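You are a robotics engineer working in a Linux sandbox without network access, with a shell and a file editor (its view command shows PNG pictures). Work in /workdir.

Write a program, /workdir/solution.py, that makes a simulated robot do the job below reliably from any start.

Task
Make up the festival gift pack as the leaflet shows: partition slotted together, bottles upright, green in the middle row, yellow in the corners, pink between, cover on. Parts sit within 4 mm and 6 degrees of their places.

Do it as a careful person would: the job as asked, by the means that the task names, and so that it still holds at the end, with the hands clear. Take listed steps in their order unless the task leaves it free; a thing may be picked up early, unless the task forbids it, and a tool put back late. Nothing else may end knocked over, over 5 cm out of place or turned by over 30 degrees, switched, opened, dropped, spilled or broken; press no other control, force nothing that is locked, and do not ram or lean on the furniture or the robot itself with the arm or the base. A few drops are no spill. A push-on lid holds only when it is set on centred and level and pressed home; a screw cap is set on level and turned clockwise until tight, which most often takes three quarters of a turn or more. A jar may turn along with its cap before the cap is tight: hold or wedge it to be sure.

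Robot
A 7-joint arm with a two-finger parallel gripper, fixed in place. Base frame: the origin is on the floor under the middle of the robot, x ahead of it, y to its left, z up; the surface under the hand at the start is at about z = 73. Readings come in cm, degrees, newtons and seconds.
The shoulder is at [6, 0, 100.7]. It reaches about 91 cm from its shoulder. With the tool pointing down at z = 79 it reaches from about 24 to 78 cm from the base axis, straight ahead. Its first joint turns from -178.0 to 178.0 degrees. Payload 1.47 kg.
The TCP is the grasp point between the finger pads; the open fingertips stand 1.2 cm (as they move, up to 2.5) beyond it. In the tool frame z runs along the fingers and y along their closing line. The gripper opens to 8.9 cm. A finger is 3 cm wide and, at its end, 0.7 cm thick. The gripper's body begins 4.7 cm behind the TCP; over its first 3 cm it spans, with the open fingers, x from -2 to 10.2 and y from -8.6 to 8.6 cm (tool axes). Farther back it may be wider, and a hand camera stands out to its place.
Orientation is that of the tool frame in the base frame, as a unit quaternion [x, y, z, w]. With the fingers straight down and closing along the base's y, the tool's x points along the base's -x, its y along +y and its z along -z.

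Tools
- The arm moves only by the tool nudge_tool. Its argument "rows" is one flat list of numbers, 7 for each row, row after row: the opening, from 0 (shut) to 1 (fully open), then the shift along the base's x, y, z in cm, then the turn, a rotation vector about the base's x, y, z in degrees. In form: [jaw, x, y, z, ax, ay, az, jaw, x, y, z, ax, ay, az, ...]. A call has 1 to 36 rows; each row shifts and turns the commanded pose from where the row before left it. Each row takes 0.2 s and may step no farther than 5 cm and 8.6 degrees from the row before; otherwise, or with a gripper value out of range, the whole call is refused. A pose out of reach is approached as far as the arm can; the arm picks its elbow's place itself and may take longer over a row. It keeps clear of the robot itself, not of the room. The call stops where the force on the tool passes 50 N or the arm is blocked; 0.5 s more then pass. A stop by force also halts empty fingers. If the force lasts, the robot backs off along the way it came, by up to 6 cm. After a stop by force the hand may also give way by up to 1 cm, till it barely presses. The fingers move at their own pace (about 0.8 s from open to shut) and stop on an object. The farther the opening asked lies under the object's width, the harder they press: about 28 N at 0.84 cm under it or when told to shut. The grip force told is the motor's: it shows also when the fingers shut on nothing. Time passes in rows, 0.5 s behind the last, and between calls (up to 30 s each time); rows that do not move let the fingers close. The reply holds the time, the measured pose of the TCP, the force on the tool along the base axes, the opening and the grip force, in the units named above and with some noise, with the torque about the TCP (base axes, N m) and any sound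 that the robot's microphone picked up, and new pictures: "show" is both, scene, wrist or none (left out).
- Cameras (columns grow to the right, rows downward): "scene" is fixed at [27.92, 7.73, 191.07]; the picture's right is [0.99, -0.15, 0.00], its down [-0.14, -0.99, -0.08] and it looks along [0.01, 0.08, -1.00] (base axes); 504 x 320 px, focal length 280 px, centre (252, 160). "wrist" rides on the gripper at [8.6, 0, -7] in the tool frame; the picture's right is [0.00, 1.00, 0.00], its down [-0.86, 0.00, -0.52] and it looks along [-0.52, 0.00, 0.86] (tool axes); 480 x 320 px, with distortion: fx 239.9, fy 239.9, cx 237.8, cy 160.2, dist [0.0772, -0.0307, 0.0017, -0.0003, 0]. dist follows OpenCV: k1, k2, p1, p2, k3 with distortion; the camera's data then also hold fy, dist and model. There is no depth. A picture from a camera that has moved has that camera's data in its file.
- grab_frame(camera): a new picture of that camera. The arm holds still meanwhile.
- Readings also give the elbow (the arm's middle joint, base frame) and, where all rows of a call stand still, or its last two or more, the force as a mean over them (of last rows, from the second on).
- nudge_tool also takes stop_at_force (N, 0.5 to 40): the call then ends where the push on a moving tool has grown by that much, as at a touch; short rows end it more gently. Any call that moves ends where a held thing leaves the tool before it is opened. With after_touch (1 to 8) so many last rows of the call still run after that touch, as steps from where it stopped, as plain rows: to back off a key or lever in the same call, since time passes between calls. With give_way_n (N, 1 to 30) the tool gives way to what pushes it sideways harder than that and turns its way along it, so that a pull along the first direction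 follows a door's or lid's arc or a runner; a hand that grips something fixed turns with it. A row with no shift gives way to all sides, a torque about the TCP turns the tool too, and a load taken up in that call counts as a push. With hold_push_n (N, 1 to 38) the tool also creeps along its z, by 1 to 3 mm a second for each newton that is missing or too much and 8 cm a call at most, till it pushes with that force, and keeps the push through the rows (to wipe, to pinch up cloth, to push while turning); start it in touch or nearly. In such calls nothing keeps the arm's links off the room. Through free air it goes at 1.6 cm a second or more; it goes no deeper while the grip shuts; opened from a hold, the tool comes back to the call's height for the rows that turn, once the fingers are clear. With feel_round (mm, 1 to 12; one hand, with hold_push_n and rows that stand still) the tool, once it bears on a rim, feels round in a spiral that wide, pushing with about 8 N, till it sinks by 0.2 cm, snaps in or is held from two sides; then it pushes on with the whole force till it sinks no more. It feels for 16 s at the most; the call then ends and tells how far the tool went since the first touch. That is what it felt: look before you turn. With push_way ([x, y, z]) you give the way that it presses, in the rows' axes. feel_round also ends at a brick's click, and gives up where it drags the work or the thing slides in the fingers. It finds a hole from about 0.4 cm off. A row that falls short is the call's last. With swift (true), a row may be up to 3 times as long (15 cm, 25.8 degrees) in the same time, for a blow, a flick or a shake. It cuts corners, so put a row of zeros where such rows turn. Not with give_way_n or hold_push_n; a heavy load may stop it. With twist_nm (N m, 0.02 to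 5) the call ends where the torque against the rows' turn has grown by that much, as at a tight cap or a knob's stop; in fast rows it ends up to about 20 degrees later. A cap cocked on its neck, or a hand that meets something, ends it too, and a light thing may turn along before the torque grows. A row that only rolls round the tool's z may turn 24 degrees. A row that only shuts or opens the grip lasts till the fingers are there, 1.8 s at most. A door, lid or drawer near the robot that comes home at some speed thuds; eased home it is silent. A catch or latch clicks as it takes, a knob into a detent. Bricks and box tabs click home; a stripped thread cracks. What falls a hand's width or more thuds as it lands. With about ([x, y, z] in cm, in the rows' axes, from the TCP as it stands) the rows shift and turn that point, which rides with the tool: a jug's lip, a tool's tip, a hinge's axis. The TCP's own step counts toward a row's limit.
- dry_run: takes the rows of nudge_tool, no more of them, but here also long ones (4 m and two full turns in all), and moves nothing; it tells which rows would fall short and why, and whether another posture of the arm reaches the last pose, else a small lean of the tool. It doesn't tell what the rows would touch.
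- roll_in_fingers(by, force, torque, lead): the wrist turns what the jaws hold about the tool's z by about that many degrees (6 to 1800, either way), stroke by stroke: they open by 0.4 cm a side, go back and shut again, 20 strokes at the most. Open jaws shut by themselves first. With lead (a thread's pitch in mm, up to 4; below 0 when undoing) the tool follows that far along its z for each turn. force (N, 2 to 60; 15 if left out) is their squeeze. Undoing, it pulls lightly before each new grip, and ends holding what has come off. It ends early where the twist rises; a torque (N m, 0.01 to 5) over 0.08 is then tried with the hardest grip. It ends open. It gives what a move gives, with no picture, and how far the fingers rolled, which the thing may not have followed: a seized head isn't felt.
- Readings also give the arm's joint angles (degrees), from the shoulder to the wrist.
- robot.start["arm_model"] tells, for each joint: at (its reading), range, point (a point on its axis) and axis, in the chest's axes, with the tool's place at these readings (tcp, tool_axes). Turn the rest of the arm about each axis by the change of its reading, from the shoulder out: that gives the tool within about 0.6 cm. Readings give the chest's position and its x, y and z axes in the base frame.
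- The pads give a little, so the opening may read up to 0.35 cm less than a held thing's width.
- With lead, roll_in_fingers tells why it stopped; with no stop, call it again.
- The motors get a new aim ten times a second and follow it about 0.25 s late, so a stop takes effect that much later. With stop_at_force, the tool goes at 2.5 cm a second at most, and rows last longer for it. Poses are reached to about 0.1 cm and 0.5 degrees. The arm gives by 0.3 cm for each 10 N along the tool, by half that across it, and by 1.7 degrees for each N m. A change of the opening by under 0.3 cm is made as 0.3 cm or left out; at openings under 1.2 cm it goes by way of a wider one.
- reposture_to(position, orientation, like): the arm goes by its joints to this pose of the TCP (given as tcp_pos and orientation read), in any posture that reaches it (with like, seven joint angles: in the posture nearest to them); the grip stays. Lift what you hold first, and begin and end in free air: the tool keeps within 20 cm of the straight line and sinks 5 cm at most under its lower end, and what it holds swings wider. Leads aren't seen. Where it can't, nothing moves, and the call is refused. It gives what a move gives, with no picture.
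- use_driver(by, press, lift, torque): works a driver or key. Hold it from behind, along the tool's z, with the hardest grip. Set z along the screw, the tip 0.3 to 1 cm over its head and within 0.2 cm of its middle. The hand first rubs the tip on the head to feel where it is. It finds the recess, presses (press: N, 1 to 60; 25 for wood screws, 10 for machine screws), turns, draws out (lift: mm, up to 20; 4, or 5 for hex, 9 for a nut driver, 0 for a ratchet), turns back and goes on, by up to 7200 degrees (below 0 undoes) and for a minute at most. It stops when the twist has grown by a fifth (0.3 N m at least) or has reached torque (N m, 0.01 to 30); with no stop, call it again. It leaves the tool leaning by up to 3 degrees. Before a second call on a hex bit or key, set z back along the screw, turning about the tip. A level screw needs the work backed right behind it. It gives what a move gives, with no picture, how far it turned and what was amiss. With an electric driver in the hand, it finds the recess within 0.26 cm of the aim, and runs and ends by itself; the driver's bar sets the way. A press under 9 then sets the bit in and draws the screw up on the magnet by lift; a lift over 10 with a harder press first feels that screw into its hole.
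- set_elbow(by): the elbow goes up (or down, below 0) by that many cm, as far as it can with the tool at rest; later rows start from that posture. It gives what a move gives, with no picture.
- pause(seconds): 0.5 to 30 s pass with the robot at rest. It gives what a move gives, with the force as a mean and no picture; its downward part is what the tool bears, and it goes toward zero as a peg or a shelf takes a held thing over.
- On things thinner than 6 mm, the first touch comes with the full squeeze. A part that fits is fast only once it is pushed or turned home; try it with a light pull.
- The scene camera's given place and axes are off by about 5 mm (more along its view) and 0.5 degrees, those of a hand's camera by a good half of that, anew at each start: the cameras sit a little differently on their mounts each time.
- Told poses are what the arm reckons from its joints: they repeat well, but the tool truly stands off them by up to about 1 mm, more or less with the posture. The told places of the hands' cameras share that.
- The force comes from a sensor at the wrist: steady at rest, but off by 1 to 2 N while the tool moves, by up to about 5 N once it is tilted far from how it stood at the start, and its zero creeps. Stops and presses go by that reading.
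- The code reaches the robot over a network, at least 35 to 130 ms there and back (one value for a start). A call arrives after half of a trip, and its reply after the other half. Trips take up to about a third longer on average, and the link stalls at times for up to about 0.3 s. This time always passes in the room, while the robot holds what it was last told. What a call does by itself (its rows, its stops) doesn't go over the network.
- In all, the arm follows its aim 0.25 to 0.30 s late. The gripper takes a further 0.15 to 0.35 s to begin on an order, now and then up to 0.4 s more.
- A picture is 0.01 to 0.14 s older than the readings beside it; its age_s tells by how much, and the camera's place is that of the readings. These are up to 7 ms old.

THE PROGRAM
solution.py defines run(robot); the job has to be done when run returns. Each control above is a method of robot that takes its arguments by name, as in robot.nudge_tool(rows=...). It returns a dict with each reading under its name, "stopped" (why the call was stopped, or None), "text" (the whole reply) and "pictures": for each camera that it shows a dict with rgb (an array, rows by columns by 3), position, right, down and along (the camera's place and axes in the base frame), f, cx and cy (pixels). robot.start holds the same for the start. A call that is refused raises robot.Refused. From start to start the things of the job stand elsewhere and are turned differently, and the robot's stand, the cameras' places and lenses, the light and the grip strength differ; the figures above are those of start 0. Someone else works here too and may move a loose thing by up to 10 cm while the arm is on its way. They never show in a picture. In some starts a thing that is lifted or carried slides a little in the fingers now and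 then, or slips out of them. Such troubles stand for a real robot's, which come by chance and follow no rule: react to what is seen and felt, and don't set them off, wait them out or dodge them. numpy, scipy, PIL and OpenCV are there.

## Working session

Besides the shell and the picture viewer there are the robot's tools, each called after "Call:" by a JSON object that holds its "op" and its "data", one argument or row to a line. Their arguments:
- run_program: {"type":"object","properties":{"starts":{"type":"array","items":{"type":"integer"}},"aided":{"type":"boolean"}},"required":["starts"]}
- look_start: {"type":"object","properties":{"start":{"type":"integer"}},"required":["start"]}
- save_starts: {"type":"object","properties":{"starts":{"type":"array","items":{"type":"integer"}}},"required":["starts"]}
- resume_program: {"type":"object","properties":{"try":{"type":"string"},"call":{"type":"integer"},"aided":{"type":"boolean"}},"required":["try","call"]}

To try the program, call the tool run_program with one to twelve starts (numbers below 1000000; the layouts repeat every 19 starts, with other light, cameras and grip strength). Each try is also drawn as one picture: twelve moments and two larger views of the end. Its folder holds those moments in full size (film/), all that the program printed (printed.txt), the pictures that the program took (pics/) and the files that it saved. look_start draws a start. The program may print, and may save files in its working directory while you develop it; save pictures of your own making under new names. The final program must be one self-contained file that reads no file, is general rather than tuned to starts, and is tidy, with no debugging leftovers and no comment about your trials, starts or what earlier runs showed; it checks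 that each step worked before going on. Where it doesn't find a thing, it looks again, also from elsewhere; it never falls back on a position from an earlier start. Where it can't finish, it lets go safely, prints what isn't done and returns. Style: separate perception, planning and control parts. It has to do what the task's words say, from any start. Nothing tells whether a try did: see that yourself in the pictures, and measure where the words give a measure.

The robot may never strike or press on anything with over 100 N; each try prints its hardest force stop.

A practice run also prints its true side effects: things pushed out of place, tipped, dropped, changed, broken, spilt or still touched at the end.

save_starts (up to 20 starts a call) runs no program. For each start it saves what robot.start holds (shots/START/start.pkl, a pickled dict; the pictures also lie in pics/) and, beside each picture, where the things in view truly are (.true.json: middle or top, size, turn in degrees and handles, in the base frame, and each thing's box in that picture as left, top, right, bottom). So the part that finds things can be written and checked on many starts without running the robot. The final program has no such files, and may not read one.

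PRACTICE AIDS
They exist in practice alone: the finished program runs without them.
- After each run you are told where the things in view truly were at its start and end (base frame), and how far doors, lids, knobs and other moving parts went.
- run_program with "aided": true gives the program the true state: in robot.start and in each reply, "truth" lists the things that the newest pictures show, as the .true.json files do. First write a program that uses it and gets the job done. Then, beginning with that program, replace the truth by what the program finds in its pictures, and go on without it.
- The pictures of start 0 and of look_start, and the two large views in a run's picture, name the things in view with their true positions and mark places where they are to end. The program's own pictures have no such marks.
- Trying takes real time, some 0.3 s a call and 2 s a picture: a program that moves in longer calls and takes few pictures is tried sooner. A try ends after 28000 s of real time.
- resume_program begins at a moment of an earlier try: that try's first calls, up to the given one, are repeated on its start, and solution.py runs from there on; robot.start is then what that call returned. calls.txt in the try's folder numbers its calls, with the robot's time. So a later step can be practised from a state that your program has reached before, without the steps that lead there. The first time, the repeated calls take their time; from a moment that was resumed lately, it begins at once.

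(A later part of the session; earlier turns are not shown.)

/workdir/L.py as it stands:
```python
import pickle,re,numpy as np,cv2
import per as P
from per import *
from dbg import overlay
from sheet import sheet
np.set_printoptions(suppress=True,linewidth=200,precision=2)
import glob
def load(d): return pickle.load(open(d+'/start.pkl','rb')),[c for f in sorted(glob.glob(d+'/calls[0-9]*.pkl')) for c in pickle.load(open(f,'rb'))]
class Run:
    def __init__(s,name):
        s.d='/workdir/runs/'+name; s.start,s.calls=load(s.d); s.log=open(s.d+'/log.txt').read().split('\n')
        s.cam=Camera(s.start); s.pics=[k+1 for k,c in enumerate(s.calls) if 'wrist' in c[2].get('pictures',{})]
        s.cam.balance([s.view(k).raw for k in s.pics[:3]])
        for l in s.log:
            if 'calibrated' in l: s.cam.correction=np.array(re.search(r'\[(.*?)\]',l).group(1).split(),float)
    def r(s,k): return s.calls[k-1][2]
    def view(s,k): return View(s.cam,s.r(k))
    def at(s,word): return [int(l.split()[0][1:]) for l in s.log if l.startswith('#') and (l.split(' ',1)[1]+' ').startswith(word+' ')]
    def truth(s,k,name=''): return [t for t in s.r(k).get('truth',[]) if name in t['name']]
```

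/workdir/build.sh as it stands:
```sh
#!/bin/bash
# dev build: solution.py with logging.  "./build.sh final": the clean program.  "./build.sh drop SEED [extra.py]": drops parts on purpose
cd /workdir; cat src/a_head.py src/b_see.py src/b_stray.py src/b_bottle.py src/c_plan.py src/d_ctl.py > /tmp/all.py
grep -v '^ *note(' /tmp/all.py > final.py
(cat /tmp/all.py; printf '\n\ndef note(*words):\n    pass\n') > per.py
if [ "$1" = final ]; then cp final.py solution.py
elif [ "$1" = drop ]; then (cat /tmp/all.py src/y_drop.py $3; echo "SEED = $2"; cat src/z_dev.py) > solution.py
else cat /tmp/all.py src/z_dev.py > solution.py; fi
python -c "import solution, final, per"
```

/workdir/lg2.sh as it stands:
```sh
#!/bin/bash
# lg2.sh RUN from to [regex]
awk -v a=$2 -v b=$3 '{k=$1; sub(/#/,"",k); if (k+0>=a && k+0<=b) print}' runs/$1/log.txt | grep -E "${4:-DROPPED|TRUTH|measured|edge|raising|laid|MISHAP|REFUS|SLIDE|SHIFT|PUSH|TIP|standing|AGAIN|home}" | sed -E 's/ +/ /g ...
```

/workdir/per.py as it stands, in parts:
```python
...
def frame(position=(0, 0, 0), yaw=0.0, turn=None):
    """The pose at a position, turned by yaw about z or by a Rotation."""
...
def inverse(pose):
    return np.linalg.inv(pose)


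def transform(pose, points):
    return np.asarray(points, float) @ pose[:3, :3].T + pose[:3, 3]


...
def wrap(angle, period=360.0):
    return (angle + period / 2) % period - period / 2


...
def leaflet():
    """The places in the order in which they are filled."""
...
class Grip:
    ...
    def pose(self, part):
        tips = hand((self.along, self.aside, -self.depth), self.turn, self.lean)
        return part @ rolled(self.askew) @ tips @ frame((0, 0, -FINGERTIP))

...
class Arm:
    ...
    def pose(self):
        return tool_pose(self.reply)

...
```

Call:
{"op": "run_program", "data": {
  "starts": [100,101,102,103,104,105,106,107,108,109]
}}

```text
start 100: the program ran to its end; ended at 864 s after 343 calls; force stops 0; side effects: none; picture: runs/056_start100/film.png
truly, at the start (base frame, cm): gift pack base middle [43.1, 45.7, 76.0], turned -143.0 degrees; gift pack cover middle [23.2, 69.7, 79.5], turned -44.0 degrees; long partition strip middle [14.1, 60.4, 76.8], turned -44.0 degrees; long partition strip middle [15.7, 62.0, 76.8], turned -44.0 degrees; short partition strip middle [9.2, 55.5, 76.8], turned -44.0 degrees; short partition strip middle [10.9, 57.1, 76.8], turned -44.0 degrees; short partition strip middle [12.5, 58.7, 76.8], turned -44.0 degrees; mango sherbet bottle middle [53.0, 16.7, 80.0], turned 76.0 degrees; rose sherbet bottle middle [58.4, 9.9, 80.0], turned 126.0 degrees; rose sherbet bottle middle [64.0, 17.1, 80.0], turned 49.0 degrees; mango sherbet bottle middle [58.0, 22.4, 80.0], turned 58.0 degrees; khus sherbet bottle middle [47.0, 22.0, 80.0], turned 22.0 degrees; khus sherbet bottle middle [52.0, 27.7, 80.0], turned 67.0 degrees; khus sherbet bottle middle [57.0, 33.4, 80.0], turned 49.0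 degrees; khus sherbet bottle middle [62.0, 39.1, 80.0], turned 31.0 degrees; mango sherbet bottle middle [63.0, 28.1, 80.0], turned 40.0 degrees
truly, at the end (base frame, cm): gift pack base middle [43.1, 45.7, 76.0], turned -143.0 degrees; gift pack cover middle [43.0, 45.7, 83.7], turned -143.0 degrees; long partition strip middle [41.5, 47.8, 76.8], turned -143.0 degrees; long partition strip middle [44.7, 43.5, 76.8], turned -143.0 degrees; short partition strip middle [43.1, 45.6, 76.8], turned -53.0 degrees; short partition strip middle [47.3, 48.8, 76.8], turned -54.0 degrees; short partition strip middle [38.8, 42.5, 76.8], turned -53.0 degrees; mango sherbet bottle middle [52.5, 46.2, 80.0], turned 101.0 degrees; rose sherbet bottle middle [48.4, 42.9, 80.0], turned 161.0 degrees; rose sherbet bottle middle [42.1, 51.5, 80.0], turned 87.0 degrees; mango sherbet bottle middle [46.2, 54.6, 80.0], turned 89.0 degrees; khus sherbet bottle middle [49.4, 50.4, 80.0], turned 42.0 degrees; khus sherbet bottle middle [45.2, 47.2, 80.0], turned 86.0 degrees; khus sherbet bottle middle [40.9, 44.1, 80.0], turned 67.0 degrees; khus sherbet bottle middle [36.6, 40.8, 80.0], turned 46.0 degrees; mango sherbet bottle middle [33.5, 45.0, 80.0], turned 72.0 degrees
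The gift pack is made up.

start 101: the program ran to its end; ended at 873 s after 355 calls; force stops 0; side effects: none; picture: runs/056_start101/film.png
truly, at the start (base frame, cm): gift pack base middle [33.3, 37.3, 76.0], turned 41.0 degrees; gift pack cover middle [15.6, 65.8, 79.5], turned -45.0 degrees; long partition strip middle [6.3, 56.6, 76.8], turned -45.0 degrees; long partition strip middle [7.9, 58.2, 76.8], turned -45.0 degrees; short partition strip middle [1.4, 51.7, 76.8], turned -45.0 degrees; short partition strip middle [3.0, 53.3, 76.8], turned -45.0 degrees; short partition strip middle [4.7, 55.0, 76.8], turned -45.0 degrees; mango sherbet bottle middle [47.6, 6.8, 80.0], turned 74.0 degrees; rose sherbet bottle middle [53.9, -0.4, 80.0], turned 155.0 degrees; rose sherbet bottle middle [58.6, 7.0, 80.0], turned 47.0 degrees; mango sherbet bottle middle [52.7, 12.4, 80.0], turned 56.0 degrees; khus sherbet bottle middle [41.7, 12.2, 80.0], turned 20.0 degrees; khus sherbet bottle middle [46.8, 17.8, 80.0], turned 65.0 degrees; khus sherbet bottle middle [51.9, 23.4, 80.0], turned 47.0 degrees; khus sherbet bottle middle [57.1, 29.0, 80.0], turned 29.0 degrees; mango sherbet bottle middle [57.8, 18.0, 80.0], turned 38.0 degrees
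truly, at the end (base frame, cm): gift pack base middle [33.3, 37.3, 76.0], turned 41.0 degrees; gift pack cover middle [33.3, 37.2, 83.7], turned -139.0 degrees; long partition strip middle [35.1, 35.3, 76.8], turned -139.0 degrees; short partition strip middle [37.4, 40.8, 76.8], turned -49.0 degrees; short partition strip middle [29.4, 33.8, 76.8], turned -49.0 degrees; mango sherbet bottle middle [42.7, 38.5, 80.0], turned 112.0 degrees; rose sherbet bottle middle [38.9, 35.0, 80.0], turned -157.0 degrees; rose sherbet bottle middle [31.9, 43.0, 80.0], turned 100.0 degrees; mango sherbet bottle middle [35.8, 46.5, 80.0], turned 99.0 degrees; khus sherbet bottle middle [39.2, 42.5, 80.0], turned 53.0 degrees; khus sherbet bottle middle [35.3, 39.1, 80.0], turned 96.0 degrees; khus sherbet bottle middle [31.3, 35.5, 80.0], turned 76.0 degrees; khus sherbet bottle middle [27.2, 32.1, 80.0], turned 51.0 degrees; mango sherbet bottle middle [23.8, 35.9, 80.0], turned 84.0 degrees; rose sherbet bottle middle [27.9, 39.6, 80.0], turned 79.0 degrees; rose sherbet bottle middle [34.9, 31.6, 80.0], turned 107.0 degrees
cover: the part slipped out of the fingers
The gift pack is made up.

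start 102: the program ran to its end; ended at 982 s after 402 calls; force stops 0; side effects: none; picture: runs/056_start102/film.png
truly, at the start (base frame, cm): gift pack base middle [40.9, 34.5, 76.0], turned -134.0 degrees; gift pack cover middle [28.0, 64.9, 79.5], turned -63.0 degrees; long partition strip middle [16.3, 58.9, 76.8], turned -63.0 degrees; long partition strip middle [18.4, 60.0, 76.8], turned -63.0 degrees; short partition strip middle [10.2, 55.8, 76.8], turned -63.0 degrees; short partition strip middle [12.3, 56.8, 76.8], turned -63.0 degrees; short partition strip middle [14.3, 57.9, 76.8], turned -63.0 degrees; mango sherbet bottle middle [57.6, 4.7, 80.0], turned -44.0 degrees; rose sherbet bottle middle [63.5, 0.8, 80.0], turned 59.0 degrees; rose sherbet bottle middle [69.3, 5.8, 80.0], turned 41.0 degrees; mango sherbet bottle middle [64.0, 11.9, 80.0], turned 50.0 degrees; khus sherbet bottle middle [53.0, 12.9, 80.0], turned 14.0 degrees; khus sherbet bottle middle [58.7, 17.9, 80.0], turned 59.0 degrees; khus sherbet bottle middle [64.5, 22.9, 80.0], turned 41.0 degrees; khus sherbet bottle middle [70.2, 27.9, 80.0], turned 23.0 degrees; mango sherbet bottle middle [69.7, 16.9, 80.0], turned 32.0 degrees
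truly, at the end (base frame, cm): gift pack base middle [40.8, 34.6, 76.0], turned -134.0 degrees; gift pack cover middle [40.7, 34.6, 83.7], turned -134.0 degrees; long partition strip middle [38.9, 36.5, 76.8], turned -134.0 degrees; long partition strip middle [42.8, 32.9, 76.8], turned -134.0 degrees; short partition strip middle [40.9, 34.7, 76.8], turned 136.0 degrees; short partition strip middle [44.5, 38.5, 76.8], turned 136.0 degrees; short partition strip middle [37.2, 30.9, 76.8], turned 136.0 degrees; mango sherbet bottle middle [39.2, 25.1, 80.0], turned -10.0 degrees; rose sherbet bottle middle [38.8, 40.2, 80.0], turned 112.0 degrees; rose sherbet bottle middle [35.1, 36.4, 80.0], turned 87.0 degrees; mango sherbet bottle middle [31.4, 32.5, 80.0], turned 90.0 degrees; khus sherbet bottle middle [42.6, 36.5, 80.0], turned 43.0 degrees; khus sherbet bottle middle [39.0, 32.7, 80.0], turned 87.0 degrees; khus sherbet bottle middle [35.3, 28.8, 80.0], turned 68.0 degrees; khus sherbet bottle middle [46.2, 40.4, 80.0], turned 45.0 degrees; mango sherbet bottle middle [42.4, 44.0, 80.0], turned 68.0 degrees
green bottle: the part slipped out of the fingers
pink bottle: the part slipped out of the fingers
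The gift pack is made up.

start 103: the program ran to its end; ended at 836 s after 333 calls; force stops 0; side effects: none; picture: runs/056_start103/film.png
truly, at the start (base frame, cm): gift pack base middle [56.9, 15.6, 76.0], turned -16.0 degrees; gift pack cover middle [61.3, 47.9, 79.5], turned 79.0 degrees; long partition strip middle [47.6, 46.3, 76.8], turned -102.0 degrees; long partition strip middle [49.9, 45.8, 76.8], turned -102.0 degrees; short partition strip middle [40.9, 47.7, 76.8], turned -102.0 degrees; short partition strip middle [43.1, 47.2, 76.8], turned -102.0 degrees; short partition strip middle [45.4, 46.7, 76.8], turned -102.0 degrees; mango sherbet bottle middle [41.8, -11.6, 80.0], turned 20.0 degrees; rose sherbet bottle middle [40.9, -19.6, 80.0], turned 11.0 degrees; rose sherbet bottle middle [48.5, -20.5, 80.0], turned -7.0 degrees; mango sherbet bottle middle [49.4, -12.5, 80.0], turned 2.0 degrees; khus sherbet bottle middle [42.8, -3.7, 80.0], turned -34.0 degrees; khus sherbet bottle middle [50.3, -4.6, 80.0], turned 11.0 degrees; khus sherbet bottle middle [57.9, -5.4, 80.0], turned -7.0 degrees; khus sherbet bottle middle [65.4, -6.3, 80.0], turned -25.0 degrees; mango sherbet bottle middle [56.9, -13.4, 80.0], turned -16.0 degrees
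truly, at the end (base frame, cm): gift pack base middle [56.9, 15.6, 76.0], turned -16.0 degrees; gift pack cover middle [56.8, 15.8, 83.7], turned -16.0 degrees; long partition strip middle [56.2, 13.1, 76.8], turned 164.0 degrees; short partition strip middle [62.1, 14.2, 76.8], turned -106.0 degrees; short partition strip middle [51.8, 17.1, 76.8], turned -106.0 degrees; mango sherbet bottle middle [63.1, 8.3, 80.0], turned 51.0 degrees; rose sherbet bottle middle [58.0, 9.8, 80.0], turned 52.0 degrees; rose sherbet bottle middle [60.9, 20.0, 80.0], turned 42.0 degrees; mango sherbet bottle middle [65.9, 18.5, 80.0], turned 36.0 degrees; khus sherbet bottle middle [64.6, 13.4, 80.0], turned -15.0 degrees; khus sherbet bottle middle [59.5, 15.0, 80.0], turned 33.0 degrees; khus sherbet bottle middle [54.4, 16.4, 80.0], turned 19.0 degrees; khus sherbet bottle middle [49.3, 17.9, 80.0], turned 5.0 degrees; mango sherbet bottle middle [50.7, 22.9, 80.0], turned 27.0 degrees; rose sherbet bottle middle [55.8, 21.5, 80.0], turned 22.0 degrees; rose sherbet bottle middle [52.9, 11.2, 80.0], turned 56.0 degrees
The gift pack is made up.

start 104: the program ran to its end; ended at 851 s after 332 calls; force stops 0; side effects: none; picture: runs/056_start104/film.png
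truly, at the start (base frame, cm): gift pack base middle [28.6, 41.9, 76.0], turned -51.0 degrees; gift pack cover middle [16.9, 72.5, 79.5], turned -42.0 degrees; long partition strip middle [8.1, 62.8, 76.8], turned -42.0 degrees; long partition strip middle [9.7, 64.5, 76.8], turned -42.0 degrees; short partition strip middle [3.5, 57.7, 76.8], turned -42.0 degrees; short partition strip middle [5.0, 59.4, 76.8], turned -42.0 degrees; short partition strip middle [6.6, 61.1, 76.8], turned -42.0 degrees; mango sherbet bottle middle [44.5, 17.3, 80.0], turned 74.0 degrees; rose sherbet bottle middle [49.9, 9.5, 80.0], turned 9.0 degrees; rose sherbet bottle middle [55.5, 17.3, 80.0], turned 47.0 degrees; mango sherbet bottle middle [49.7, 22.8, 80.0], turned 56.0 degrees; khus sherbet bottle middle [38.7, 22.8, 80.0], turned 20.0 degrees; khus sherbet bottle middle [43.9, 28.3, 80.0], turned 65.0 degrees; khus sherbet bottle middle [49.1, 33.8, 80.0], turned 47.0 degrees; khus sherbet bottle middle [54.3, 39.4, 80.0], turned 29.0 degrees; mango sherbet bottle middle [54.9, 28.3, 80.0], turned 38.0 degrees
truly, at the end (base frame, cm): gift pack base middle [28.5, 42.0, 76.0], turned -51.0 degrees; gift pack cover middle [28.6, 41.9, 83.7], turned -51.0 degrees; long partition strip middle [26.4, 40.3, 76.8], turned -51.0 degrees; short partition strip middle [31.9, 37.9, 76.8], turned -141.0 degrees; short partition strip middle [25.2, 46.0, 76.8], turned -141.0 degrees; mango sherbet bottle middle [37.6, 39.0, 80.0], turned 101.0 degrees; rose sherbet bottle middle [22.8, 40.5, 80.0], turned 63.0 degrees; rose sherbet bottle middle [31.0, 47.2, 80.0], turned 90.0 degrees; mango sherbet bottle middle [27.6, 51.4, 80.0], turned 95.0 degrees; khus sherbet bottle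 middle [30.3, 39.8, 80.0], turned 46.0 degrees; khus sherbet bottle middle [26.9, 44.0, 80.0], turned 93.0 degrees; khus sherbet bottle middle [23.6, 48.1, 80.0], turned 79.0 degrees; khus sherbet bottle middle [33.6, 35.7, 80.0], turned 42.0 degrees; mango sherbet bottle middle [19.5, 44.9, 80.0], turned 81.0 degrees; rose sherbet bottle middle [34.4, 43.2, 80.0], turned 63.0 degrees; rose sherbet bottle middle [26.2, 36.5, 80.0], turned 111.0 degrees
The gift pack is made up.

start 105: the program ran to its end; ended at 822 s after 336 calls; force stops 0; side effects: none; picture: runs/056_start105/film.png
truly, at the start (base frame, cm): gift pack base middle [32.2, 34.4, 76.0], turned -51.0 degrees; gift pack cover middle [15.1, 64.0, 79.5], turned -42.0 degrees; long partition strip middle [6.4, 54.2, 76.8], turned -42.0 degrees; long partition strip middle [7.9, 55.9, 76.8], turned -42.0 degrees; short partition strip middle [1.8, 49.1, 76.8], turned -42.0 degrees; short partition strip middle [3.3, 50.8, 76.8], turned -42.0 degrees; short partition strip middle [4.8, 52.5, 76.8], turned -42.0 degrees; mango sherbet bottle middle [44.7, 3.4, 80.0], turned 157.0 degrees; rose sherbet bottle middle [51.3, -0.2, 80.0], turned 65.0 degrees; rose sherbet bottle middle [56.5, 5.3, 80.0], turned 47.0 degrees; mango sherbet bottle middle [50.6, 10.8, 80.0], turned 56.0 degrees; khus sherbet bottle middle [38.3, 10.7, 80.0], turned 43.0 degrees; khus sherbet bottle middle [44.8, 16.3, 80.0], turned 65.0 degrees; khus sherbet bottle middle [50.0, 21.8, 80.0], turned 47.0 degrees; khus sherbet bottle middle [55.2, 27.3, 80.0], turned 29.0 degrees; mango sherbet bottle middle [55.8, 16.3, 80.0], turned 38.0 degrees
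truly, at the end (base frame, cm): gift pack base middle [32.2, 34.4, 76.0], turned -51.0 degrees; gift pack cover middle [32.2, 34.2, 83.7], turned -51.0 degrees; long partition strip middle [30.1, 32.7, 76.8], turned -51.0 degrees; short partition strip middle [35.5, 30.2, 76.8], turned -141.0 degrees; short partition strip middle [28.8, 38.5, 76.8], turned -142.0 degrees; mango sherbet bottle middle [32.9, 24.6, 80.0], turned -166.0 degrees; rose sherbet bottle middle [29.7, 28.9, 80.0], turned 116.0 degrees; rose sherbet bottle middle [38.1, 35.4, 80.0], turned 91.0 degrees; mango sherbet bottle middle [41.3, 31.4, 80.0], turned 85.0 degrees; khus sherbet bottle middle [37.1, 28.0, 80.0], turned 68.0 degrees; khus sherbet bottle middle [33.9, 32.2, 80.0], turned 92.0 degrees; khus sherbet bottle middle [30.6, 36.4, 80.0], turned 78.0 degrees; khus sherbet bottle middle [27.1, 40.5, 80.0], turned 62.0 degrees; mango sherbet bottle middle [31.4, 43.8, 80.0], turned 81.0 degrees; rose sherbet bottle middle [34.7, 39.6, 80.0], turned 73.0 degrees; rose sherbet bottle middle [26.3, 33.0, 80.0], turned 118.0 degrees
The gift pack is made up.

start 106: the program ran to its end; ended at 850 s after 338 calls; force stops 0; side effects: none; picture: runs/056_start106/film.png
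truly, at the start (base frame, cm): gift pack base middle [34.8, 30.1, 76.0], turned 4.0 degrees; gift pack cover middle [22.2, 59.7, 79.5], turned -43.0 degrees; long partition strip middle [13.2, 50.1, 76.8], turned -43.0 degrees; long partition strip middle [14.8, 51.8, 76.8], turned -43.0 degrees; short partition strip middle [8.5, 45.1, 76.8], turned -43.0 degrees; short partition strip middle [10.1, 46.8, 76.8], turned -43.0 degrees; short partition strip middle [11.7, 48.5, 76.8], turned -43.0 degrees; mango sherbet bottle middle [55.1, -2.1, 80.0], turned -60.0 degrees; rose sherbet bottle middle [64.1, -8.8, 80.0], turned 49.0 degrees; rose sherbet bottle middle [68.3, -2.2, 80.0], turned 46.0 degrees; mango sherbet bottle middle [62.6, 3.4, 80.0], turned 55.0 degrees; khus sherbet bottle middle [50.1, 3.1, 80.0], turned 121.0 degrees; khus sherbet bottle middle [56.9, 9.0, 80.0], turned 64.0 degrees; khus sherbet bottle middle [62.2, 14.4, 80.0], turned 46.0 degrees; khus sherbet bottle middle [67.5, 19.8, 80.0], turned 28.0 degrees; mango sherbet bottle middle [67.9, 8.8, 80.0], turned 37.0 degrees
truly, at the end (base frame, cm): gift pack base middle [34.8, 30.0, 76.0], turned 4.0 degrees; gift pack cover middle [34.8, 29.9, 83.7], turned 4.0 degrees; long partition strip middle [35.0, 27.4, 76.8], turned -176.0 degrees; short partition strip middle [40.1, 30.4, 76.8], turned -86.0 degrees; short partition strip middle [29.6, 29.6, 76.8], turned -86.0 degrees; mango sherbet bottle middle [26.4, 34.6, 80.0], turned 3.0 degrees; rose sherbet bottle middle [32.5, 24.6, 80.0], turned 100.0 degrees; rose sherbet bottle middle [31.8, 35.1, 80.0], turned 101.0 degrees; mango sherbet bottle middle [42.4, 35.9, 80.0], turned 96.0 degrees; khus sherbet bottle middle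 [37.4, 30.2, 80.0], turned 161.0 degrees; khus sherbet bottle middle [32.2, 29.8, 80.0], turned 103.0 degrees; khus sherbet bottle middle [26.8, 29.4, 80.0], turned 85.0 degrees; khus sherbet bottle middle [42.7, 30.7, 80.0], turned 49.0 degrees; mango sherbet bottle middle [27.2, 24.2, 80.0], turned 77.0 degrees; rose sherbet bottle middle [37.1, 35.5, 80.0], turned 74.0 degrees; rose sherbet bottle middle [37.8, 25.0, 80.0], turned 104.0 degrees
The gift pack is made up.

start 107: the program ran to its end; ended at 843 s after 337 calls; force stops 0; side effects: none; picture: runs/056_start107/film.png
truly, at the start (base frame, cm): gift pack base middle [35.6, 47.2, 76.0], turned -163.0 degrees; gift pack cover middle [21.2, 74.5, 79.5], turned -50.0 degrees; long partition strip middle [11.2, 66.1, 76.8], turned -50.0 degrees; long partition strip middle [13.0, 67.5, 76.8], turned -50.0 degrees; short partition strip middle [5.9, 61.6, 76.8], turned -50.0 degrees; short partition strip middle [7.7, 63.1, 76.8], turned -50.0 degrees; short partition strip middle [9.4, 64.6, 76.8], turned -50.0 degrees; mango sherbet bottle middle [45.9, 17.7, 80.0], turned 81.0 degrees; rose sherbet bottle middle [52.4, 10.6, 80.0], turned -129.0 degrees; rose sherbet bottle middle [58.4, 17.2, 80.0], turned 38.0 degrees; mango sherbet bottle middle [53.5, 23.5, 80.0], turned 47.0 degrees; khus sherbet bottle middle [42.6, 25.1, 80.0], turned 11.0 degrees; khus sherbet bottle middle [48.6, 29.8, 80.0], turned 56.0 degrees; khus sherbet bottle middle [54.6, 34.5, 80.0], turned 38.0 degrees; khus sherbet bottle middle [60.6, 39.1, 80.0], turned 20.0 degrees; mango sherbet bottle middle [59.5, 28.2, 80.0], turned 29.0 degrees
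truly, at the end (base frame, cm): gift pack base middle [35.6, 47.3, 76.0], turned -163.0 degrees; gift pack cover middle [35.6, 47.2, 83.7], turned 16.0 degrees; long partition strip middle [36.4, 44.7, 76.8], turned -163.0 degrees; short partition strip middle [40.7, 48.7, 76.8], turned -74.0 degrees; short partition strip middle [30.5, 45.7, 76.8], turned -73.0 degrees; mango sherbet bottle middle [29.5, 39.9, 80.0], turned 117.0 degrees; rose sherbet bottle middle [34.5, 41.4, 80.0], turned -86.0 degrees; rose sherbet bottle middle [31.5, 51.5, 80.0], turned 83.0 degrees; mango sherbet bottle middle [26.3, 49.9, 80.0], turned 88.0 degrees; khus sherbet bottle middle [27.8, 45.0, 80.0], turned 40.0 degrees; khus sherbet bottle middle [33.2, 46.5, 80.0], turned 82.0 degrees; khus sherbet bottle middle [38.2, 48.0, 80.0], turned 58.0 degrees; khus sherbet bottle middle [43.1, 49.6, 80.0], turned 37.0 degrees; mango sherbet bottle middle [41.7, 54.6, 80.0], turned 60.0 degrees; rose sherbet bottle middle [36.7, 53.1, 80.0], turned 60.0 degrees; rose sherbet bottle middle [39.7, 42.9, 80.0], turned 95.0 degrees
The gift pack is made up.

start 108: the program ran to its end; ended at 1262 s after 574 calls; force stops 0; side effects: none; picture: runs/056_start108/film.png
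truly, at the start (base frame, cm): gift pack base middle [36.4, 49.8, 76.0], turned 93.0 degrees; gift pack cover middle [18.8, 75.1, 79.5], turned -46.0 degrees; long partition strip middle [9.3, 66.0, 76.8], turned -46.0 degrees; long partition strip middle [11.0, 67.6, 76.8], turned -46.0 degrees; short partition strip middle [4.3, 61.2, 76.8], turned -46.0 degrees; short partition strip middle [6.0, 62.8, 76.8], turned -46.0 degrees; short partition strip middle [7.7, 64.4, 76.8], turned -46.0 degrees; mango sherbet bottle middle [50.1, 19.8, 80.0], turned 72.0 degrees; rose sherbet bottle middle [55.7, 14.2, 80.0], turned 63.0 degrees; rose sherbet bottle middle [61.1, 19.6, 80.0], turned 45.0 degrees; mango sherbet bottle middle [55.4, 25.2, 80.0], turned 54.0 degrees; khus sherbet bottle middle [44.4, 25.5, 80.0], turned 18.0 degrees; khus sherbet bottle middle [49.7, 30.9, 80.0], turned 63.0 degrees; khus sherbet bottle middle [55.1, 36.2, 80.0], turned 45.0 degrees; khus sherbet bottle middle [58.9, 42.6, 80.0], turned -69.0 degrees; mango sherbet bottle middle [60.8, 30.6, 80.0], turned 36.0 degrees
truly, at the end (base frame, cm): gift pack base middle [36.3, 49.7, 76.0], turned 92.0 degrees; gift pack cover middle [36.3, 49.6, 83.7], turned -88.0 degrees; long partition strip middle [33.6, 49.7, 76.8], turned -88.0 degrees; short partition strip middle [36.4, 44.5, 76.8], turned -178.0 degrees; short partition strip middle [36.0, 55.1, 76.8], turned -178.0 degrees; mango sherbet bottle middle [31.1, 41.4, 80.0], turned 106.0 degrees; rose sherbet bottle middle [30.8, 52.1, 80.0], turned 112.0 degrees; rose sherbet bottle middle [41.5, 52.6, 80.0], turned 82.0 degrees; mango sherbet bottle middle [41.9, 41.9, 80.0], turned 77.0 degrees; khus sherbet bottle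 middle [36.5, 41.8, 80.0], turned 39.0 degrees; khus sherbet bottle middle [36.3, 47.0, 80.0], turned 85.0 degrees; khus sherbet bottle middle [36.2, 52.4, 80.0], turned 69.0 degrees; khus sherbet bottle middle [35.9, 57.7, 80.0], turned -46.0 degrees; mango sherbet bottle middle [41.1, 57.9, 80.0], turned 68.0 degrees; rose sherbet bottle middle [41.6, 47.3, 80.0], turned 62.0 degrees; rose sherbet bottle middle [31.0, 46.8, 80.0], turned 108.0 degrees
long strip: the part does not go into its place
long strip: the part does not go into its place
The gift pack is made up.

start 109: the program ran to its end; ended at 890 s after 361 calls; force stops 0; side effects: none; picture: runs/056_start109/film.png
truly, at the start (base frame, cm): gift pack base middle [39.4, 47.6, 76.0], turned 153.0 degrees; gift pack cover middle [16.1, 77.6, 79.5], turned -48.0 degrees; long partition strip middle [6.4, 68.8, 76.8], turned -48.0 degrees; long partition strip middle [8.1, 70.3, 76.8], turned -48.0 degrees; short partition strip middle [1.3, 64.1, 76.8], turned -48.0 degrees; short partition strip middle [3.0, 65.7, 76.8], turned -48.0 degrees; short partition strip middle [4.7, 67.2, 76.8], turned -48.0 degrees; mango sherbet bottle middle [49.8, 14.3, 80.0], turned 70.0 degrees; rose sherbet bottle middle [56.0, 9.8, 80.0], turned -131.0 degrees; rose sherbet bottle middle [60.9, 13.7, 80.0], turned 43.0 degrees; mango sherbet bottle middle [55.4, 19.5, 80.0], turned 52.0 degrees; khus sherbet bottle middle [44.3, 20.1, 80.0], turned 16.0 degrees; khus sherbet bottle middle [49.9, 25.3, 80.0], turned 61.0 degrees; khus sherbet bottle middle [55.4, 30.5, 80.0], turned 43.0 degrees; khus sherbet bottle middle [60.9, 35.8, 80.0], turned 25.0 degrees; mango sherbet bottle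 middle [60.9, 24.7, 80.0], turned 34.0 degrees
truly, at the end (base frame, cm): gift pack base middle [39.4, 47.6, 76.0], turned 153.0 degrees; gift pack cover middle [39.4, 47.6, 83.7], turned -27.0 degrees; long partition strip middle [38.2, 45.2, 76.8], turned 153.0 degrees; short partition strip middle [44.1, 45.2, 76.8], turned -117.0 degrees; short partition strip middle [34.6, 50.0, 76.8], turned -117.0 degrees; mango sherbet bottle middle [44.0, 39.2, 80.0], turned 97.0 degrees; rose sherbet bottle middle [34.6, 44.0, 80.0], turned -86.0 degrees; rose sherbet bottle middle [44.3, 51.1, 80.0], turned 83.0 degrees; mango sherbet bottle middle [29.9, 46.4, 80.0], turned 93.0 degrees; khus sherbet bottle middle [46.5, 44.0, 80.0], turned 36.0 degrees; khus sherbet bottle middle [32.4, 51.2, 80.0], turned 93.0 degrees; khus sherbet bottle middle [37.0, 48.7, 80.0], turned 69.0 degrees; khus sherbet bottle middle [41.7, 46.5, 80.0], turned 44.0 degrees; mango sherbet bottle middle [34.7, 55.9, 80.0], turned 73.0 degrees; rose sherbet bottle middle [39.5, 53.6, 80.0], turned 66.0 degrees; rose sherbet bottle middle [39.4, 41.7, 80.0], turned -25.0 degrees
The gift pack is made up.
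```

```bash
cd /workdir; ls runs/056_start108 runs/056_start108/film; ls runs/056_start108/pics | wc -l; cat runs/056_start108/printed.txt | cut -c1-300; head -5 runs/056_start108/calls.txt | cut -c1-250; cat endcheck.py; cmp solution.py final.py && echo same
```

```text
runs/056_start108:
calls.txt
film
film.png
pics
printed.txt
solution.py

runs/056_start108/film:
00_0s.png
01_39s.png
02_90s.png
03_129s.png
04_205s.png
05_288s.png
06_444s.png
07_613s.png
08_759s.png
09_887s.png
10_1098s.png
11_1262s.png
306
long strip: the part does not go into its place
long strip: the part does not go into its place
The gift pack is made up.
1 2.0 s nudge_tool
2 5.7 s reposture_to
3 6.8 s nudge_tool
4 9.7 s reposture_to
5 10.9 s nudge_tool
"""dev: end errors from the truth in an aided run's last pictures"""
import sys,glob,os
from L import *
def check(name):
    R=Run(name); tr=R.r(len(R.calls)).get('truth',[])
    for k in R.pics[-2:]:
        for t in R.r(k).get('truth',[]):
            if not any(t['name']==u['name'] and np.linalg.norm(np.subtract(t['centre'],u['centre']))<.5 for u in tr): tr=tr+[t]
    b=[t for t in tr if 'base' in t['name']]
    if not b: return print(name,'no base')
    B=frame(b[0]['centre'],b[0]['yaw']); worst={}
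    for t in tr:
        if t is b[0]: continue
        p=transform(inverse(B),t['centre']); key={'khus':'green','rose':'pink','mang':'yellow','long':'long','shor':'short','gift':'cover'}.get(t['name'][:4])
        if not key: continue
        d=min(np.linalg.norm(p[:2]-pl.pose[:2,3]) for pl in leaflet() if pl.kind==key)
        w=worst.setdefault(key,[0,0,0]); w[0]+=1; w[1]=max(w[1],d); w[2]=max(w[2],t['tilt'])
    print(name,' '.join(f"{k}:{v[0]}/{v[1]:.2f}/{v[2]}" for k,v in worst.items()))
for d in sorted(glob.glob(f'/workdir/runs/{sys.argv[1]}_*')): check(os.path.basename(d))
same
```

View /workdir/runs/056_start108/film.png

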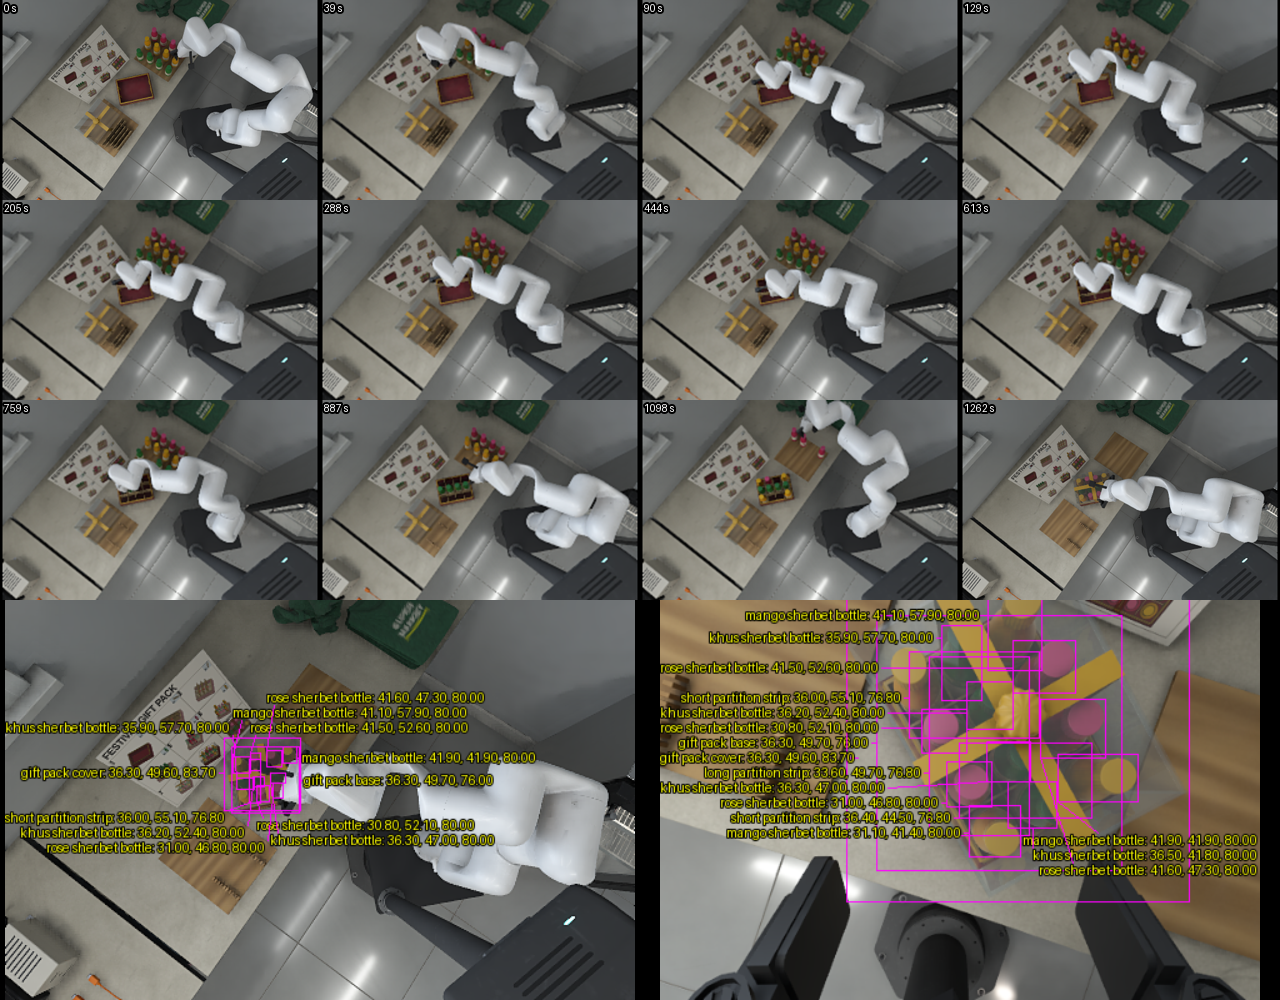

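```bash
cd /workdir; cat > ends.py <<'E'
"""dev: ends.py FILE - errors from the end truths that run_program told (B base, C cover, L, S strips, Y, P, G bottles)"""
import sys,numpy as np
from per import frame,transform,inverse,leaflet,wrap
K=dict(C='cover',L='long',S='short',Y='yellow',P='pink',G='green'); Z=dict(C=83.7,L=76.8,S=76.8,Y=80,P=80,G=80)
for line in open(sys.argv[1]):
    name,rest=line.split(':'); items=[i.split() for i in rest.split(';')]
    b=[float(v) for v in items[0][1:]]; B=frame((b[0],b[1],0),b[2]); w={}
    for it in items[1:]:
        v=[float(x) for x in it[1:]]; p=transform(inverse(B),(v[0],v[1],0))
        d=min(np.linalg.norm(p[:2]-pl.pose[:2,3]) for pl in leaflet() if pl.kind==K[it[0]])
        a=abs(wrap(v[2]-b[2]-(90 if it[0]=='S' else 0),180)) if len(v)>2 else 0
        e=w.setdefault(it[0],[0,0,0]); e[0]+=1; e[1]=max(e[1],d); e[2]=max(e[2],a)
    print(name,' '.join(f'{k}:{v[0]}/{v[1]:.2f}'+(f'/{v[2]:.0f}' if k in 'CLS' else '') for k,v in w.items()))
E
cat > v/e056.txt <<'E'
100:B 43.1 45.7 -143;C 43.0 45.7 -143;L 41.5 47.8 -143;L 44.7 43.5 -143;S 43.1 45.6 -53;S 47.3 48.8 -54;S 38.8 42.5 -53;Y 52.5 46.2;P 48.4 42.9;P 42.1 51.5;Y 46.2 54.6;G 49.4 50.4;G 45.2 47.2;G 40.9 44.1;G 36.6 40.8;Y 33.5 45.0
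101:B 33.3 37.3 41;C 33.3 37.2 -139;L 35.1 35.3 -139;S 37.4 40.8 -49;S 29.4 33.8 -49;Y 42.7 38.5;P 38.9 35.0;P 31.9 43.0;Y 35.8 46.5;G 39.2 42.5;G 35.3 39.1;G 31.3 35.5;G 27.2 32.1;Y 23.8 35.9;P 27.9 39.6;P 34.9 31.6
102:B 40.8 34.6 -134;C 40.7 34.6 -134;L 38.9 36.5 -134;L 42.8 32.9 -134;S 40.9 34.7 136;S 44.5 38.5 136;S 37.2 30.9 136;Y 39.2 25.1;P 38.8 40.2;P 35.1 36.4;Y 31.4 32.5;G 42.6 36.5;G 39.0 32.7;G 35.3 28.8;G 46.2 40.4;Y 42.4 44.0
103:B 56.9 15.6 -16;C 56.8 15.8 -16;L 56.2 13.1 164;S 62.1 14.2 -106;S 51.8 17.1 -106;Y 63.1 8.3;P 58.0 9.8;P 60.9 20.0;Y 65.9 18.5;G 64.6 13.4;G 59.5 15.0;G 54.4 16.4;G 49.3 17.9;Y 50.7 22.9;P 55.8 21.5;P 52.9 11.2
104:B 28.5 42.0 -51;C 28.6 41.9 -51;L 26.4 40.3 -51;S 31.9 37.9 -141;S 25.2 46.0 -141;Y 37.6 39.0;P 22.8 40.5;P 31.0 47.2;Y 27.6 51.4;G 30.3 39.8;G 26.9 44.0;G 23.6 48.1;G 33.6 35.7;Y 19.5 44.9;P 34.4 43.2;P 26.2 36.5
105:B 32.2 34.4 -51;C 32.2 34.2 -51;L 30.1 32.7 -51;S 35.5 30.2 -141;S 28.8 38.5 -142;Y 32.9 24.6;P 29.7 28.9;P 38.1 35.4;Y 41.3 31.4;G 37.1 28.0;G 33.9 32.2;G 30.6 36.4;G 27.1 40.5;Y 31.4 43.8;P 34.7 39.6;P 26.3 33.0
106:B 34.8 30.0 4;C 34.8 29.9 4;L 35.0 27.4 -176;S 40.1 30.4 -86;S 29.6 29.6 -86;Y 26.4 34.6;P 32.5 24.6;P 31.8 35.1;Y 42.4 35.9;G 37.4 30.2;G 32.2 29.8;G 26.8 29.4;G 42.7 30.7;Y 27.2 24.2;P 37.1 35.5;P 37.8 25.0
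107:B 35.6 47.3 -163;C 35.6 47.2 16;L 36.4 44.7 -163;S 40.7 48.7 -74;S 30.5 45.7 -73;Y 29.5 39.9;P 34.5 41.4;P 31.5 51.5;Y 26.3 49.9;G 27.8 45.0;G 33.2 46.5;G 38.2 48.0;G 43.1 49.6;Y 41.7 54.6;P 36.7 53.1;P 39.7 42.9
108:B 36.3 49.7 92;C 36.3 49.6 -88;L 33.6 49.7 -88;S 36.4 44.5 -178;S 36.0 55.1 -178;Y 31.1 41.4;P 30.8 52.1;P 41.5 52.6;Y 41.9 41.9;G 36.5 41.8;G 36.3 47.0;G 36.2 52.4;G 35.9 57.7;Y 41.1 57.9;P 41.6 47.3;P 31.0 46.8
109:B 39.4 47.6 153;C 39.4 47.6 -27;L 38.2 45.2 153;S 44.1 45.2 -117;S 34.6 50.0 -117;Y 44.0 39.2;P 34.6 44.0;P 44.3 51.1;Y 29.9 46.4;G 46.5 44.0;G 32.4 51.2;G 37.0 48.7;G 41.7 46.5;Y 34.7 55.9;P 39.5 53.6;P 39.4 41.7
E
python ends.py v/e056.txt; cp solution.py final_056.py; ./build.sh
```

```text
100 C:1/0.10/0 L:2/0.08/0 S:3/0.10/1 Y:3/0.16 P:2/0.16 G:4/0.19
101 C:1/0.10/0 L:1/0.06/0 S:2/0.10/0 Y:3/0.19 P:4/0.13 G:4/0.10
102 C:1/0.10/0 L:2/0.17/0 S:3/0.14/0 Y:3/0.15 P:2/0.05 G:4/0.15
103 C:1/0.22/0 L:1/0.06/0 S:2/0.12/0 Y:3/0.10 P:4/0.08 G:4/0.14
104 C:1/0.14/0 L:1/0.05/0 S:2/0.12/0 Y:3/0.16 P:4/0.24 G:4/0.19
105 C:1/0.20/0 L:1/0.05/0 S:2/0.09/1 Y:3/0.34 P:4/0.30 G:4/0.24
106 C:1/0.10/0 L:1/0.05/0 S:2/0.09/0 Y:3/0.17 P:4/0.10 G:4/0.15
107 C:1/0.10/1 L:1/0.07/0 S:2/0.15/1 Y:3/0.21 P:4/0.13 G:4/0.20
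108 C:1/0.10/0 L:1/0.11/0 S:2/0.15/0 Y:3/0.25 P:4/0.13 G:4/0.13
109 C:1/0.00/0 L:1/0.04/0 S:2/0.08/0 Y:3/0.10 P:4/0.13 G:4/0.12
```

Call:
{"op": "run_program", "data": {
  "starts": [108],
  "aided": true
}}

```text
start 108: the program ran to its end; ended at 929 s after 391 calls; force stops 0; side effects: none; picture: runs/057_start108/film.png
truly, at the start (base frame, cm): gift pack base middle [36.4, 49.8, 76.0], turned 93.0 degrees; gift pack cover middle [18.8, 75.1, 79.5], turned -46.0 degrees; long partition strip middle [9.3, 66.0, 76.8], turned -46.0 degrees; long partition strip middle [11.0, 67.6, 76.8], turned -46.0 degrees; short partition strip middle [4.3, 61.2, 76.8], turned -46.0 degrees; short partition strip middle [6.0, 62.8, 76.8], turned -46.0 degrees; short partition strip middle [7.7, 64.4, 76.8], turned -46.0 degrees; mango sherbet bottle middle [50.1, 19.8, 80.0], turned 72.0 degrees; rose sherbet bottle middle [55.7, 14.2, 80.0], turned 63.0 degrees; rose sherbet bottle middle [61.1, 19.6, 80.0], turned 45.0 degrees; mango sherbet bottle middle [55.4, 25.2, 80.0], turned 54.0 degrees; khus sherbet bottle middle [44.4, 25.5, 80.0], turned 18.0 degrees; khus sherbet bottle middle [49.7, 30.9, 80.0], turned 63.0 degrees; khus sherbet bottle middle [55.1, 36.2, 80.0], turned 45.0 degrees; khus sherbet bottle middle [58.9, 42.6, 80.0], turned -69.0 degrees; mango sherbet bottle middle [60.8, 30.6, 80.0], turned 36.0 degrees
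truly, at the end (base frame, cm): gift pack base middle [36.4, 49.8, 76.0], turned 93.0 degrees; gift pack cover middle [36.4, 49.8, 83.7], turned -87.0 degrees; long partition strip middle [33.8, 49.8, 76.8], turned -87.0 degrees; short partition strip middle [36.7, 44.6, 76.8], turned -177.0 degrees; short partition strip middle [36.2, 55.3, 76.8], turned -177.0 degrees; mango sherbet bottle middle [31.4, 41.6, 80.0], turned 104.0 degrees; rose sherbet bottle middle [31.3, 46.9, 80.0], turned 109.0 degrees; rose sherbet bottle middle [42.0, 47.4, 80.0], turned 80.0 degrees; mango sherbet bottle middle [42.1, 42.1, 80.0], turned 77.0 degrees; khus sherbet bottle middle [36.9, 41.9, 80.0], turned 40.0 degrees; khus sherbet bottle middle [36.5, 47.2, 80.0], turned 85.0 degrees; khus sherbet bottle middle [36.3, 52.5, 80.0], turned 69.0 degrees; khus sherbet bottle middle [36.0, 57.8, 80.0], turned -46.0 degrees; mango sherbet bottle middle [41.2, 58.1, 80.0], turned 68.0 degrees; rose sherbet bottle middle [41.6, 52.6, 80.0], turned 62.0 degrees; rose sherbet bottle middle [31.1, 52.3, 80.0], turned 112.0 degrees
short strip: the part slipped out of the fingers
green bottle: the part slipped out of the fingers
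The gift pack is made up.
```

```bash
cd /workdir; ls runs/056_start108/pics | head -90 | tr '\n' ' '; echo; sed -n 28,130p runs/056_start108/calls.txt | awk '{printf "%s:%s%s ", $1,$2,substr($4,1,1)}'; echo; cat runs/056_start108/pics/$(ls runs/056_start108/pics | grep json | sed -n 20p); ./lg2.sh 057_start108 0 110 'calibrated|strip|gripped|down|press|home|AGAIN|MISHAP|base' 200
```

```text
000_scene.json 000_scene.png 000_wrist.json 000_wrist.png 004_wrist.json 004_wrist.png 006_wrist.json 006_wrist.png 009_wrist.json 009_wrist.png 012_wrist.json 012_wrist.png 013_wrist.json 013_wrist.png 015_wrist.json 015_wrist.png 016_wrist.json 016_wrist.png 018_wrist.json 018_wrist.png 019_wrist.json 019_wrist.png 021_wrist.json 021_wrist.png 024_wrist.json 024_wrist.png 025_wrist.json 025_wrist.png 026_wrist.json 026_wrist.png 029_wrist.json 029_wrist.png 031_wrist.json 031_wrist.png 032_wrist.json 032_wrist.png 034_wrist.json 034_wrist.png 042_wrist.json 042_wrist.png 064_wrist.json 064_wrist.png 079_wrist.json 079_wrist.png 094_wrist.json 094_wrist.png 112_wrist.json 112_wrist.png 126_wrist.json 126_wrist.png 147_wrist.json 147_wrist.png 148_wrist.json 148_wrist.png 151_wrist.json 151_wrist.png 152_wrist.json 152_wrist.png 156_wrist.json 156_wrist.png 158_wrist.json 158_wrist.png 159_wrist.json 159_wrist.png 160_wrist.json 160_wrist.png 161_wrist.json 161_wrist.png 163_wrist.json 163_wrist.png 166_wrist.json 166_wrist.png 167_wrist.json 167_wrist.png 168_wrist.json 168_wrist.png 175_wrist.json 175_wrist.png 189_wrist.json 189_wrist.png 190_wrist.json 190_wrist.png 193_wrist.json 193_wrist.png 194_wrist.json 194_wrist.png 195_wrist.json 195_wrist.png 202_wrist.json 202_wrist.png 
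28:68.0n 29:70.2n 30:73.2n 31:77.6n 32:78.8n 33:82.2n 34:85.1n 35:86.5n 36:89.0n 37:90.4n 38:91.4n 39:92.8n 40:94.2n 41:95.6n 42:97.0n 43:98.4n 44:99.8n 45:101.2n 46:102.6n 47:104.5n 48:105.7n 49:107.0n 50:110.3n 51:114.6n 52:116.0n 53:117.4n 54:118.8n 55:120.2n 56:121.6n 57:123.0n 58:124.4n 59:126.3n 60:127.5n 61:128.8n 62:132.1n 63:136.4n 64:137.8n 65:139.2n 66:140.6n 67:141.9n 68:143.3n 69:144.7n 70:146.1n 71:148.1n 72:149.3n 73:150.5n 74:153.9n 75:158.1n 76:159.5n 77:160.5n 78:161.8n 79:163.2n 80:164.6n 81:166.0n 82:167.4n 83:168.8n 84:170.2n 85:171.6n 86:173.6n 87:174.8n 88:176.0n 89:179.4n 90:183.6n 91:185.0n 92:186.4n 93:187.8n 94:189.2n 95:190.6n 96:192.0n 97:193.4n 98:195.4n 99:196.6n 100:197.8n 101:201.2n 102:205.4n 103:206.8n 104:208.2n 105:209.6n 106:211.0n 107:212.4n 108:213.8n 109:215.2n 110:217.2n 111:221.4n 112:222.9n 113:226.4n 114:227.8n 115:230.0n 116:232.3r 117:233.7n 118:235.5n 119:237.2n 120:238.2r 121:239.3n 122:241.3n 123:242.4n 124:245.0r 125:247.0n 126:248.5r 127:249.7n 128:251.9n 129:254.3n 130:256.7n 
{"position": [38.43, 58.75, 101.88], "right": [0.9987, 0.0511, -0.0027], "down": [0.0453, -0.8569, 0.5135], "along": [0.0239, -0.513, -0.8581], "f": 239.9, "cx": 237.8, "cy": 160.2, "fy": 239.9, "dist": [0.0772, -0.0307, 0.0017, -0.0003, 0], "model": "radial", "age_s": 0.03}#15 calibrated [-0.29 -0.06 -0.01 -0.29 0.08 0.04] sup 0.98 n 1708
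#23 strips ((long <[10.81 67.75 79.9 ] yaw -46.0 tilt 0.0>) (short <[ 7.57 64.48 79.9 ] yaw -46.0 tilt 0.0>) (short <[ 4.11 61.29 79.9 ] yaw -46.0 tilt 0.0>) (long <[ 9.15 66.15 79.9 ] yaw -46.0 tilt 
#24 strip sup 0.84 n 100
#25 strip hover 0 1.70 0 1.70 0 sup 0.76 n 68
#29 gripped 0.28 [-0.04 -0.03 0.82]
#31 base sup 0.92 n 168
#34 down [ 0.04 0.03 -0.02]
#35 home True [ 0.03 0.02 -0.02]
#40 base sup 0.99 n 452
#43 strips ((short <[ 7.57 64.48 79.9 ] yaw -46.0 tilt 0.0>) (long <[10.81 67.75 79.9 ] yaw -46.0 tilt 0.0>) (short <[ 5.91 62.89 79.9 ] yaw -46.0 tilt 0.0>) (short <[ 4.12 61.43 79.9 ] yaw -46.0 tilt
#44 strip sup 0.52 n 92
#45 strip hover 8 1.15 0 1.15 0 sup 0.82 n 70
#49 gripped 0.28 [ 0.17 -0.03 1.36]
#51 base sup 0.97 n 224
#54 down [ 0.09 -0.01 4.85]
#55 press [33.71 49.47 86.06] [ 0.3 -1.07 1.33] [0.06 0.02 0.04]
#56 press [33.75 49.45 86. ] [ 0.01 -1.41 2.41] [0.18 0.03 0.06]
#57 press [33.73 49.37 85.77] [ 0.76 -0.13 0.02] [0.02 0.04 0.04]
#58 down [ 0.09 -0.06 -0.06]
#59 home True [ 0.06 -0.06 -0.06]
#64 base sup 0.96 n 443
#67 strips ((short <[ 7.5 64.55 79.9 ] yaw -46.0 tilt 0.0>) (short <[ 4.12 61.43 79.9 ] yaw -47.5 tilt 0.0>) (short <[ 5.91 62.89 79.9 ] yaw -46.0 tilt 0.0>))
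#68 strip sup 1.00 n 80
#69 strip hover 0 1.70 0 1.70 0 sup 0.92 n 68
#73 gripped 0.28 [-0.05 -0.08 0.8 ]
#75 base sup 0.93 n 234
#78 down [ 0.02 0. -0.02]
#79 home True [ 0.01 0. -0.02]
#84 base sup 0.91 n 408
#87 strips ((short <[ 5.91 62.89 79.9 ] yaw -46.0 tilt 0.0>) (short <[ 7.57 64.48 79.9 ] yaw -46.0 tilt 0.0>) (long <[ 6.2 59.56 79.9 ] yaw -46.0 tilt 0.0>))
#88 strip sup 1.00 n 80
#89 strip hover 0 1.70 0.10 0.65 0 sup 0.95 n 70
#93 gripped 0.28 [-0.03 -0.15 0.76]
#95 base sup 0.98 n 243
#98 down [ 0.02 0.03 -0.02]
#99 home True [ 0.02 0.03 -0.02]
#104 base sup 0.89 n 373
#107 strips ((short <[ 7.5 64.55 79.9 ] yaw -46.0 tilt 0.0>))
#108 strip sup 1.00 n 80
#109 strip hover 0 1.70 0 1.70 0 sup 0.92 n 68
```

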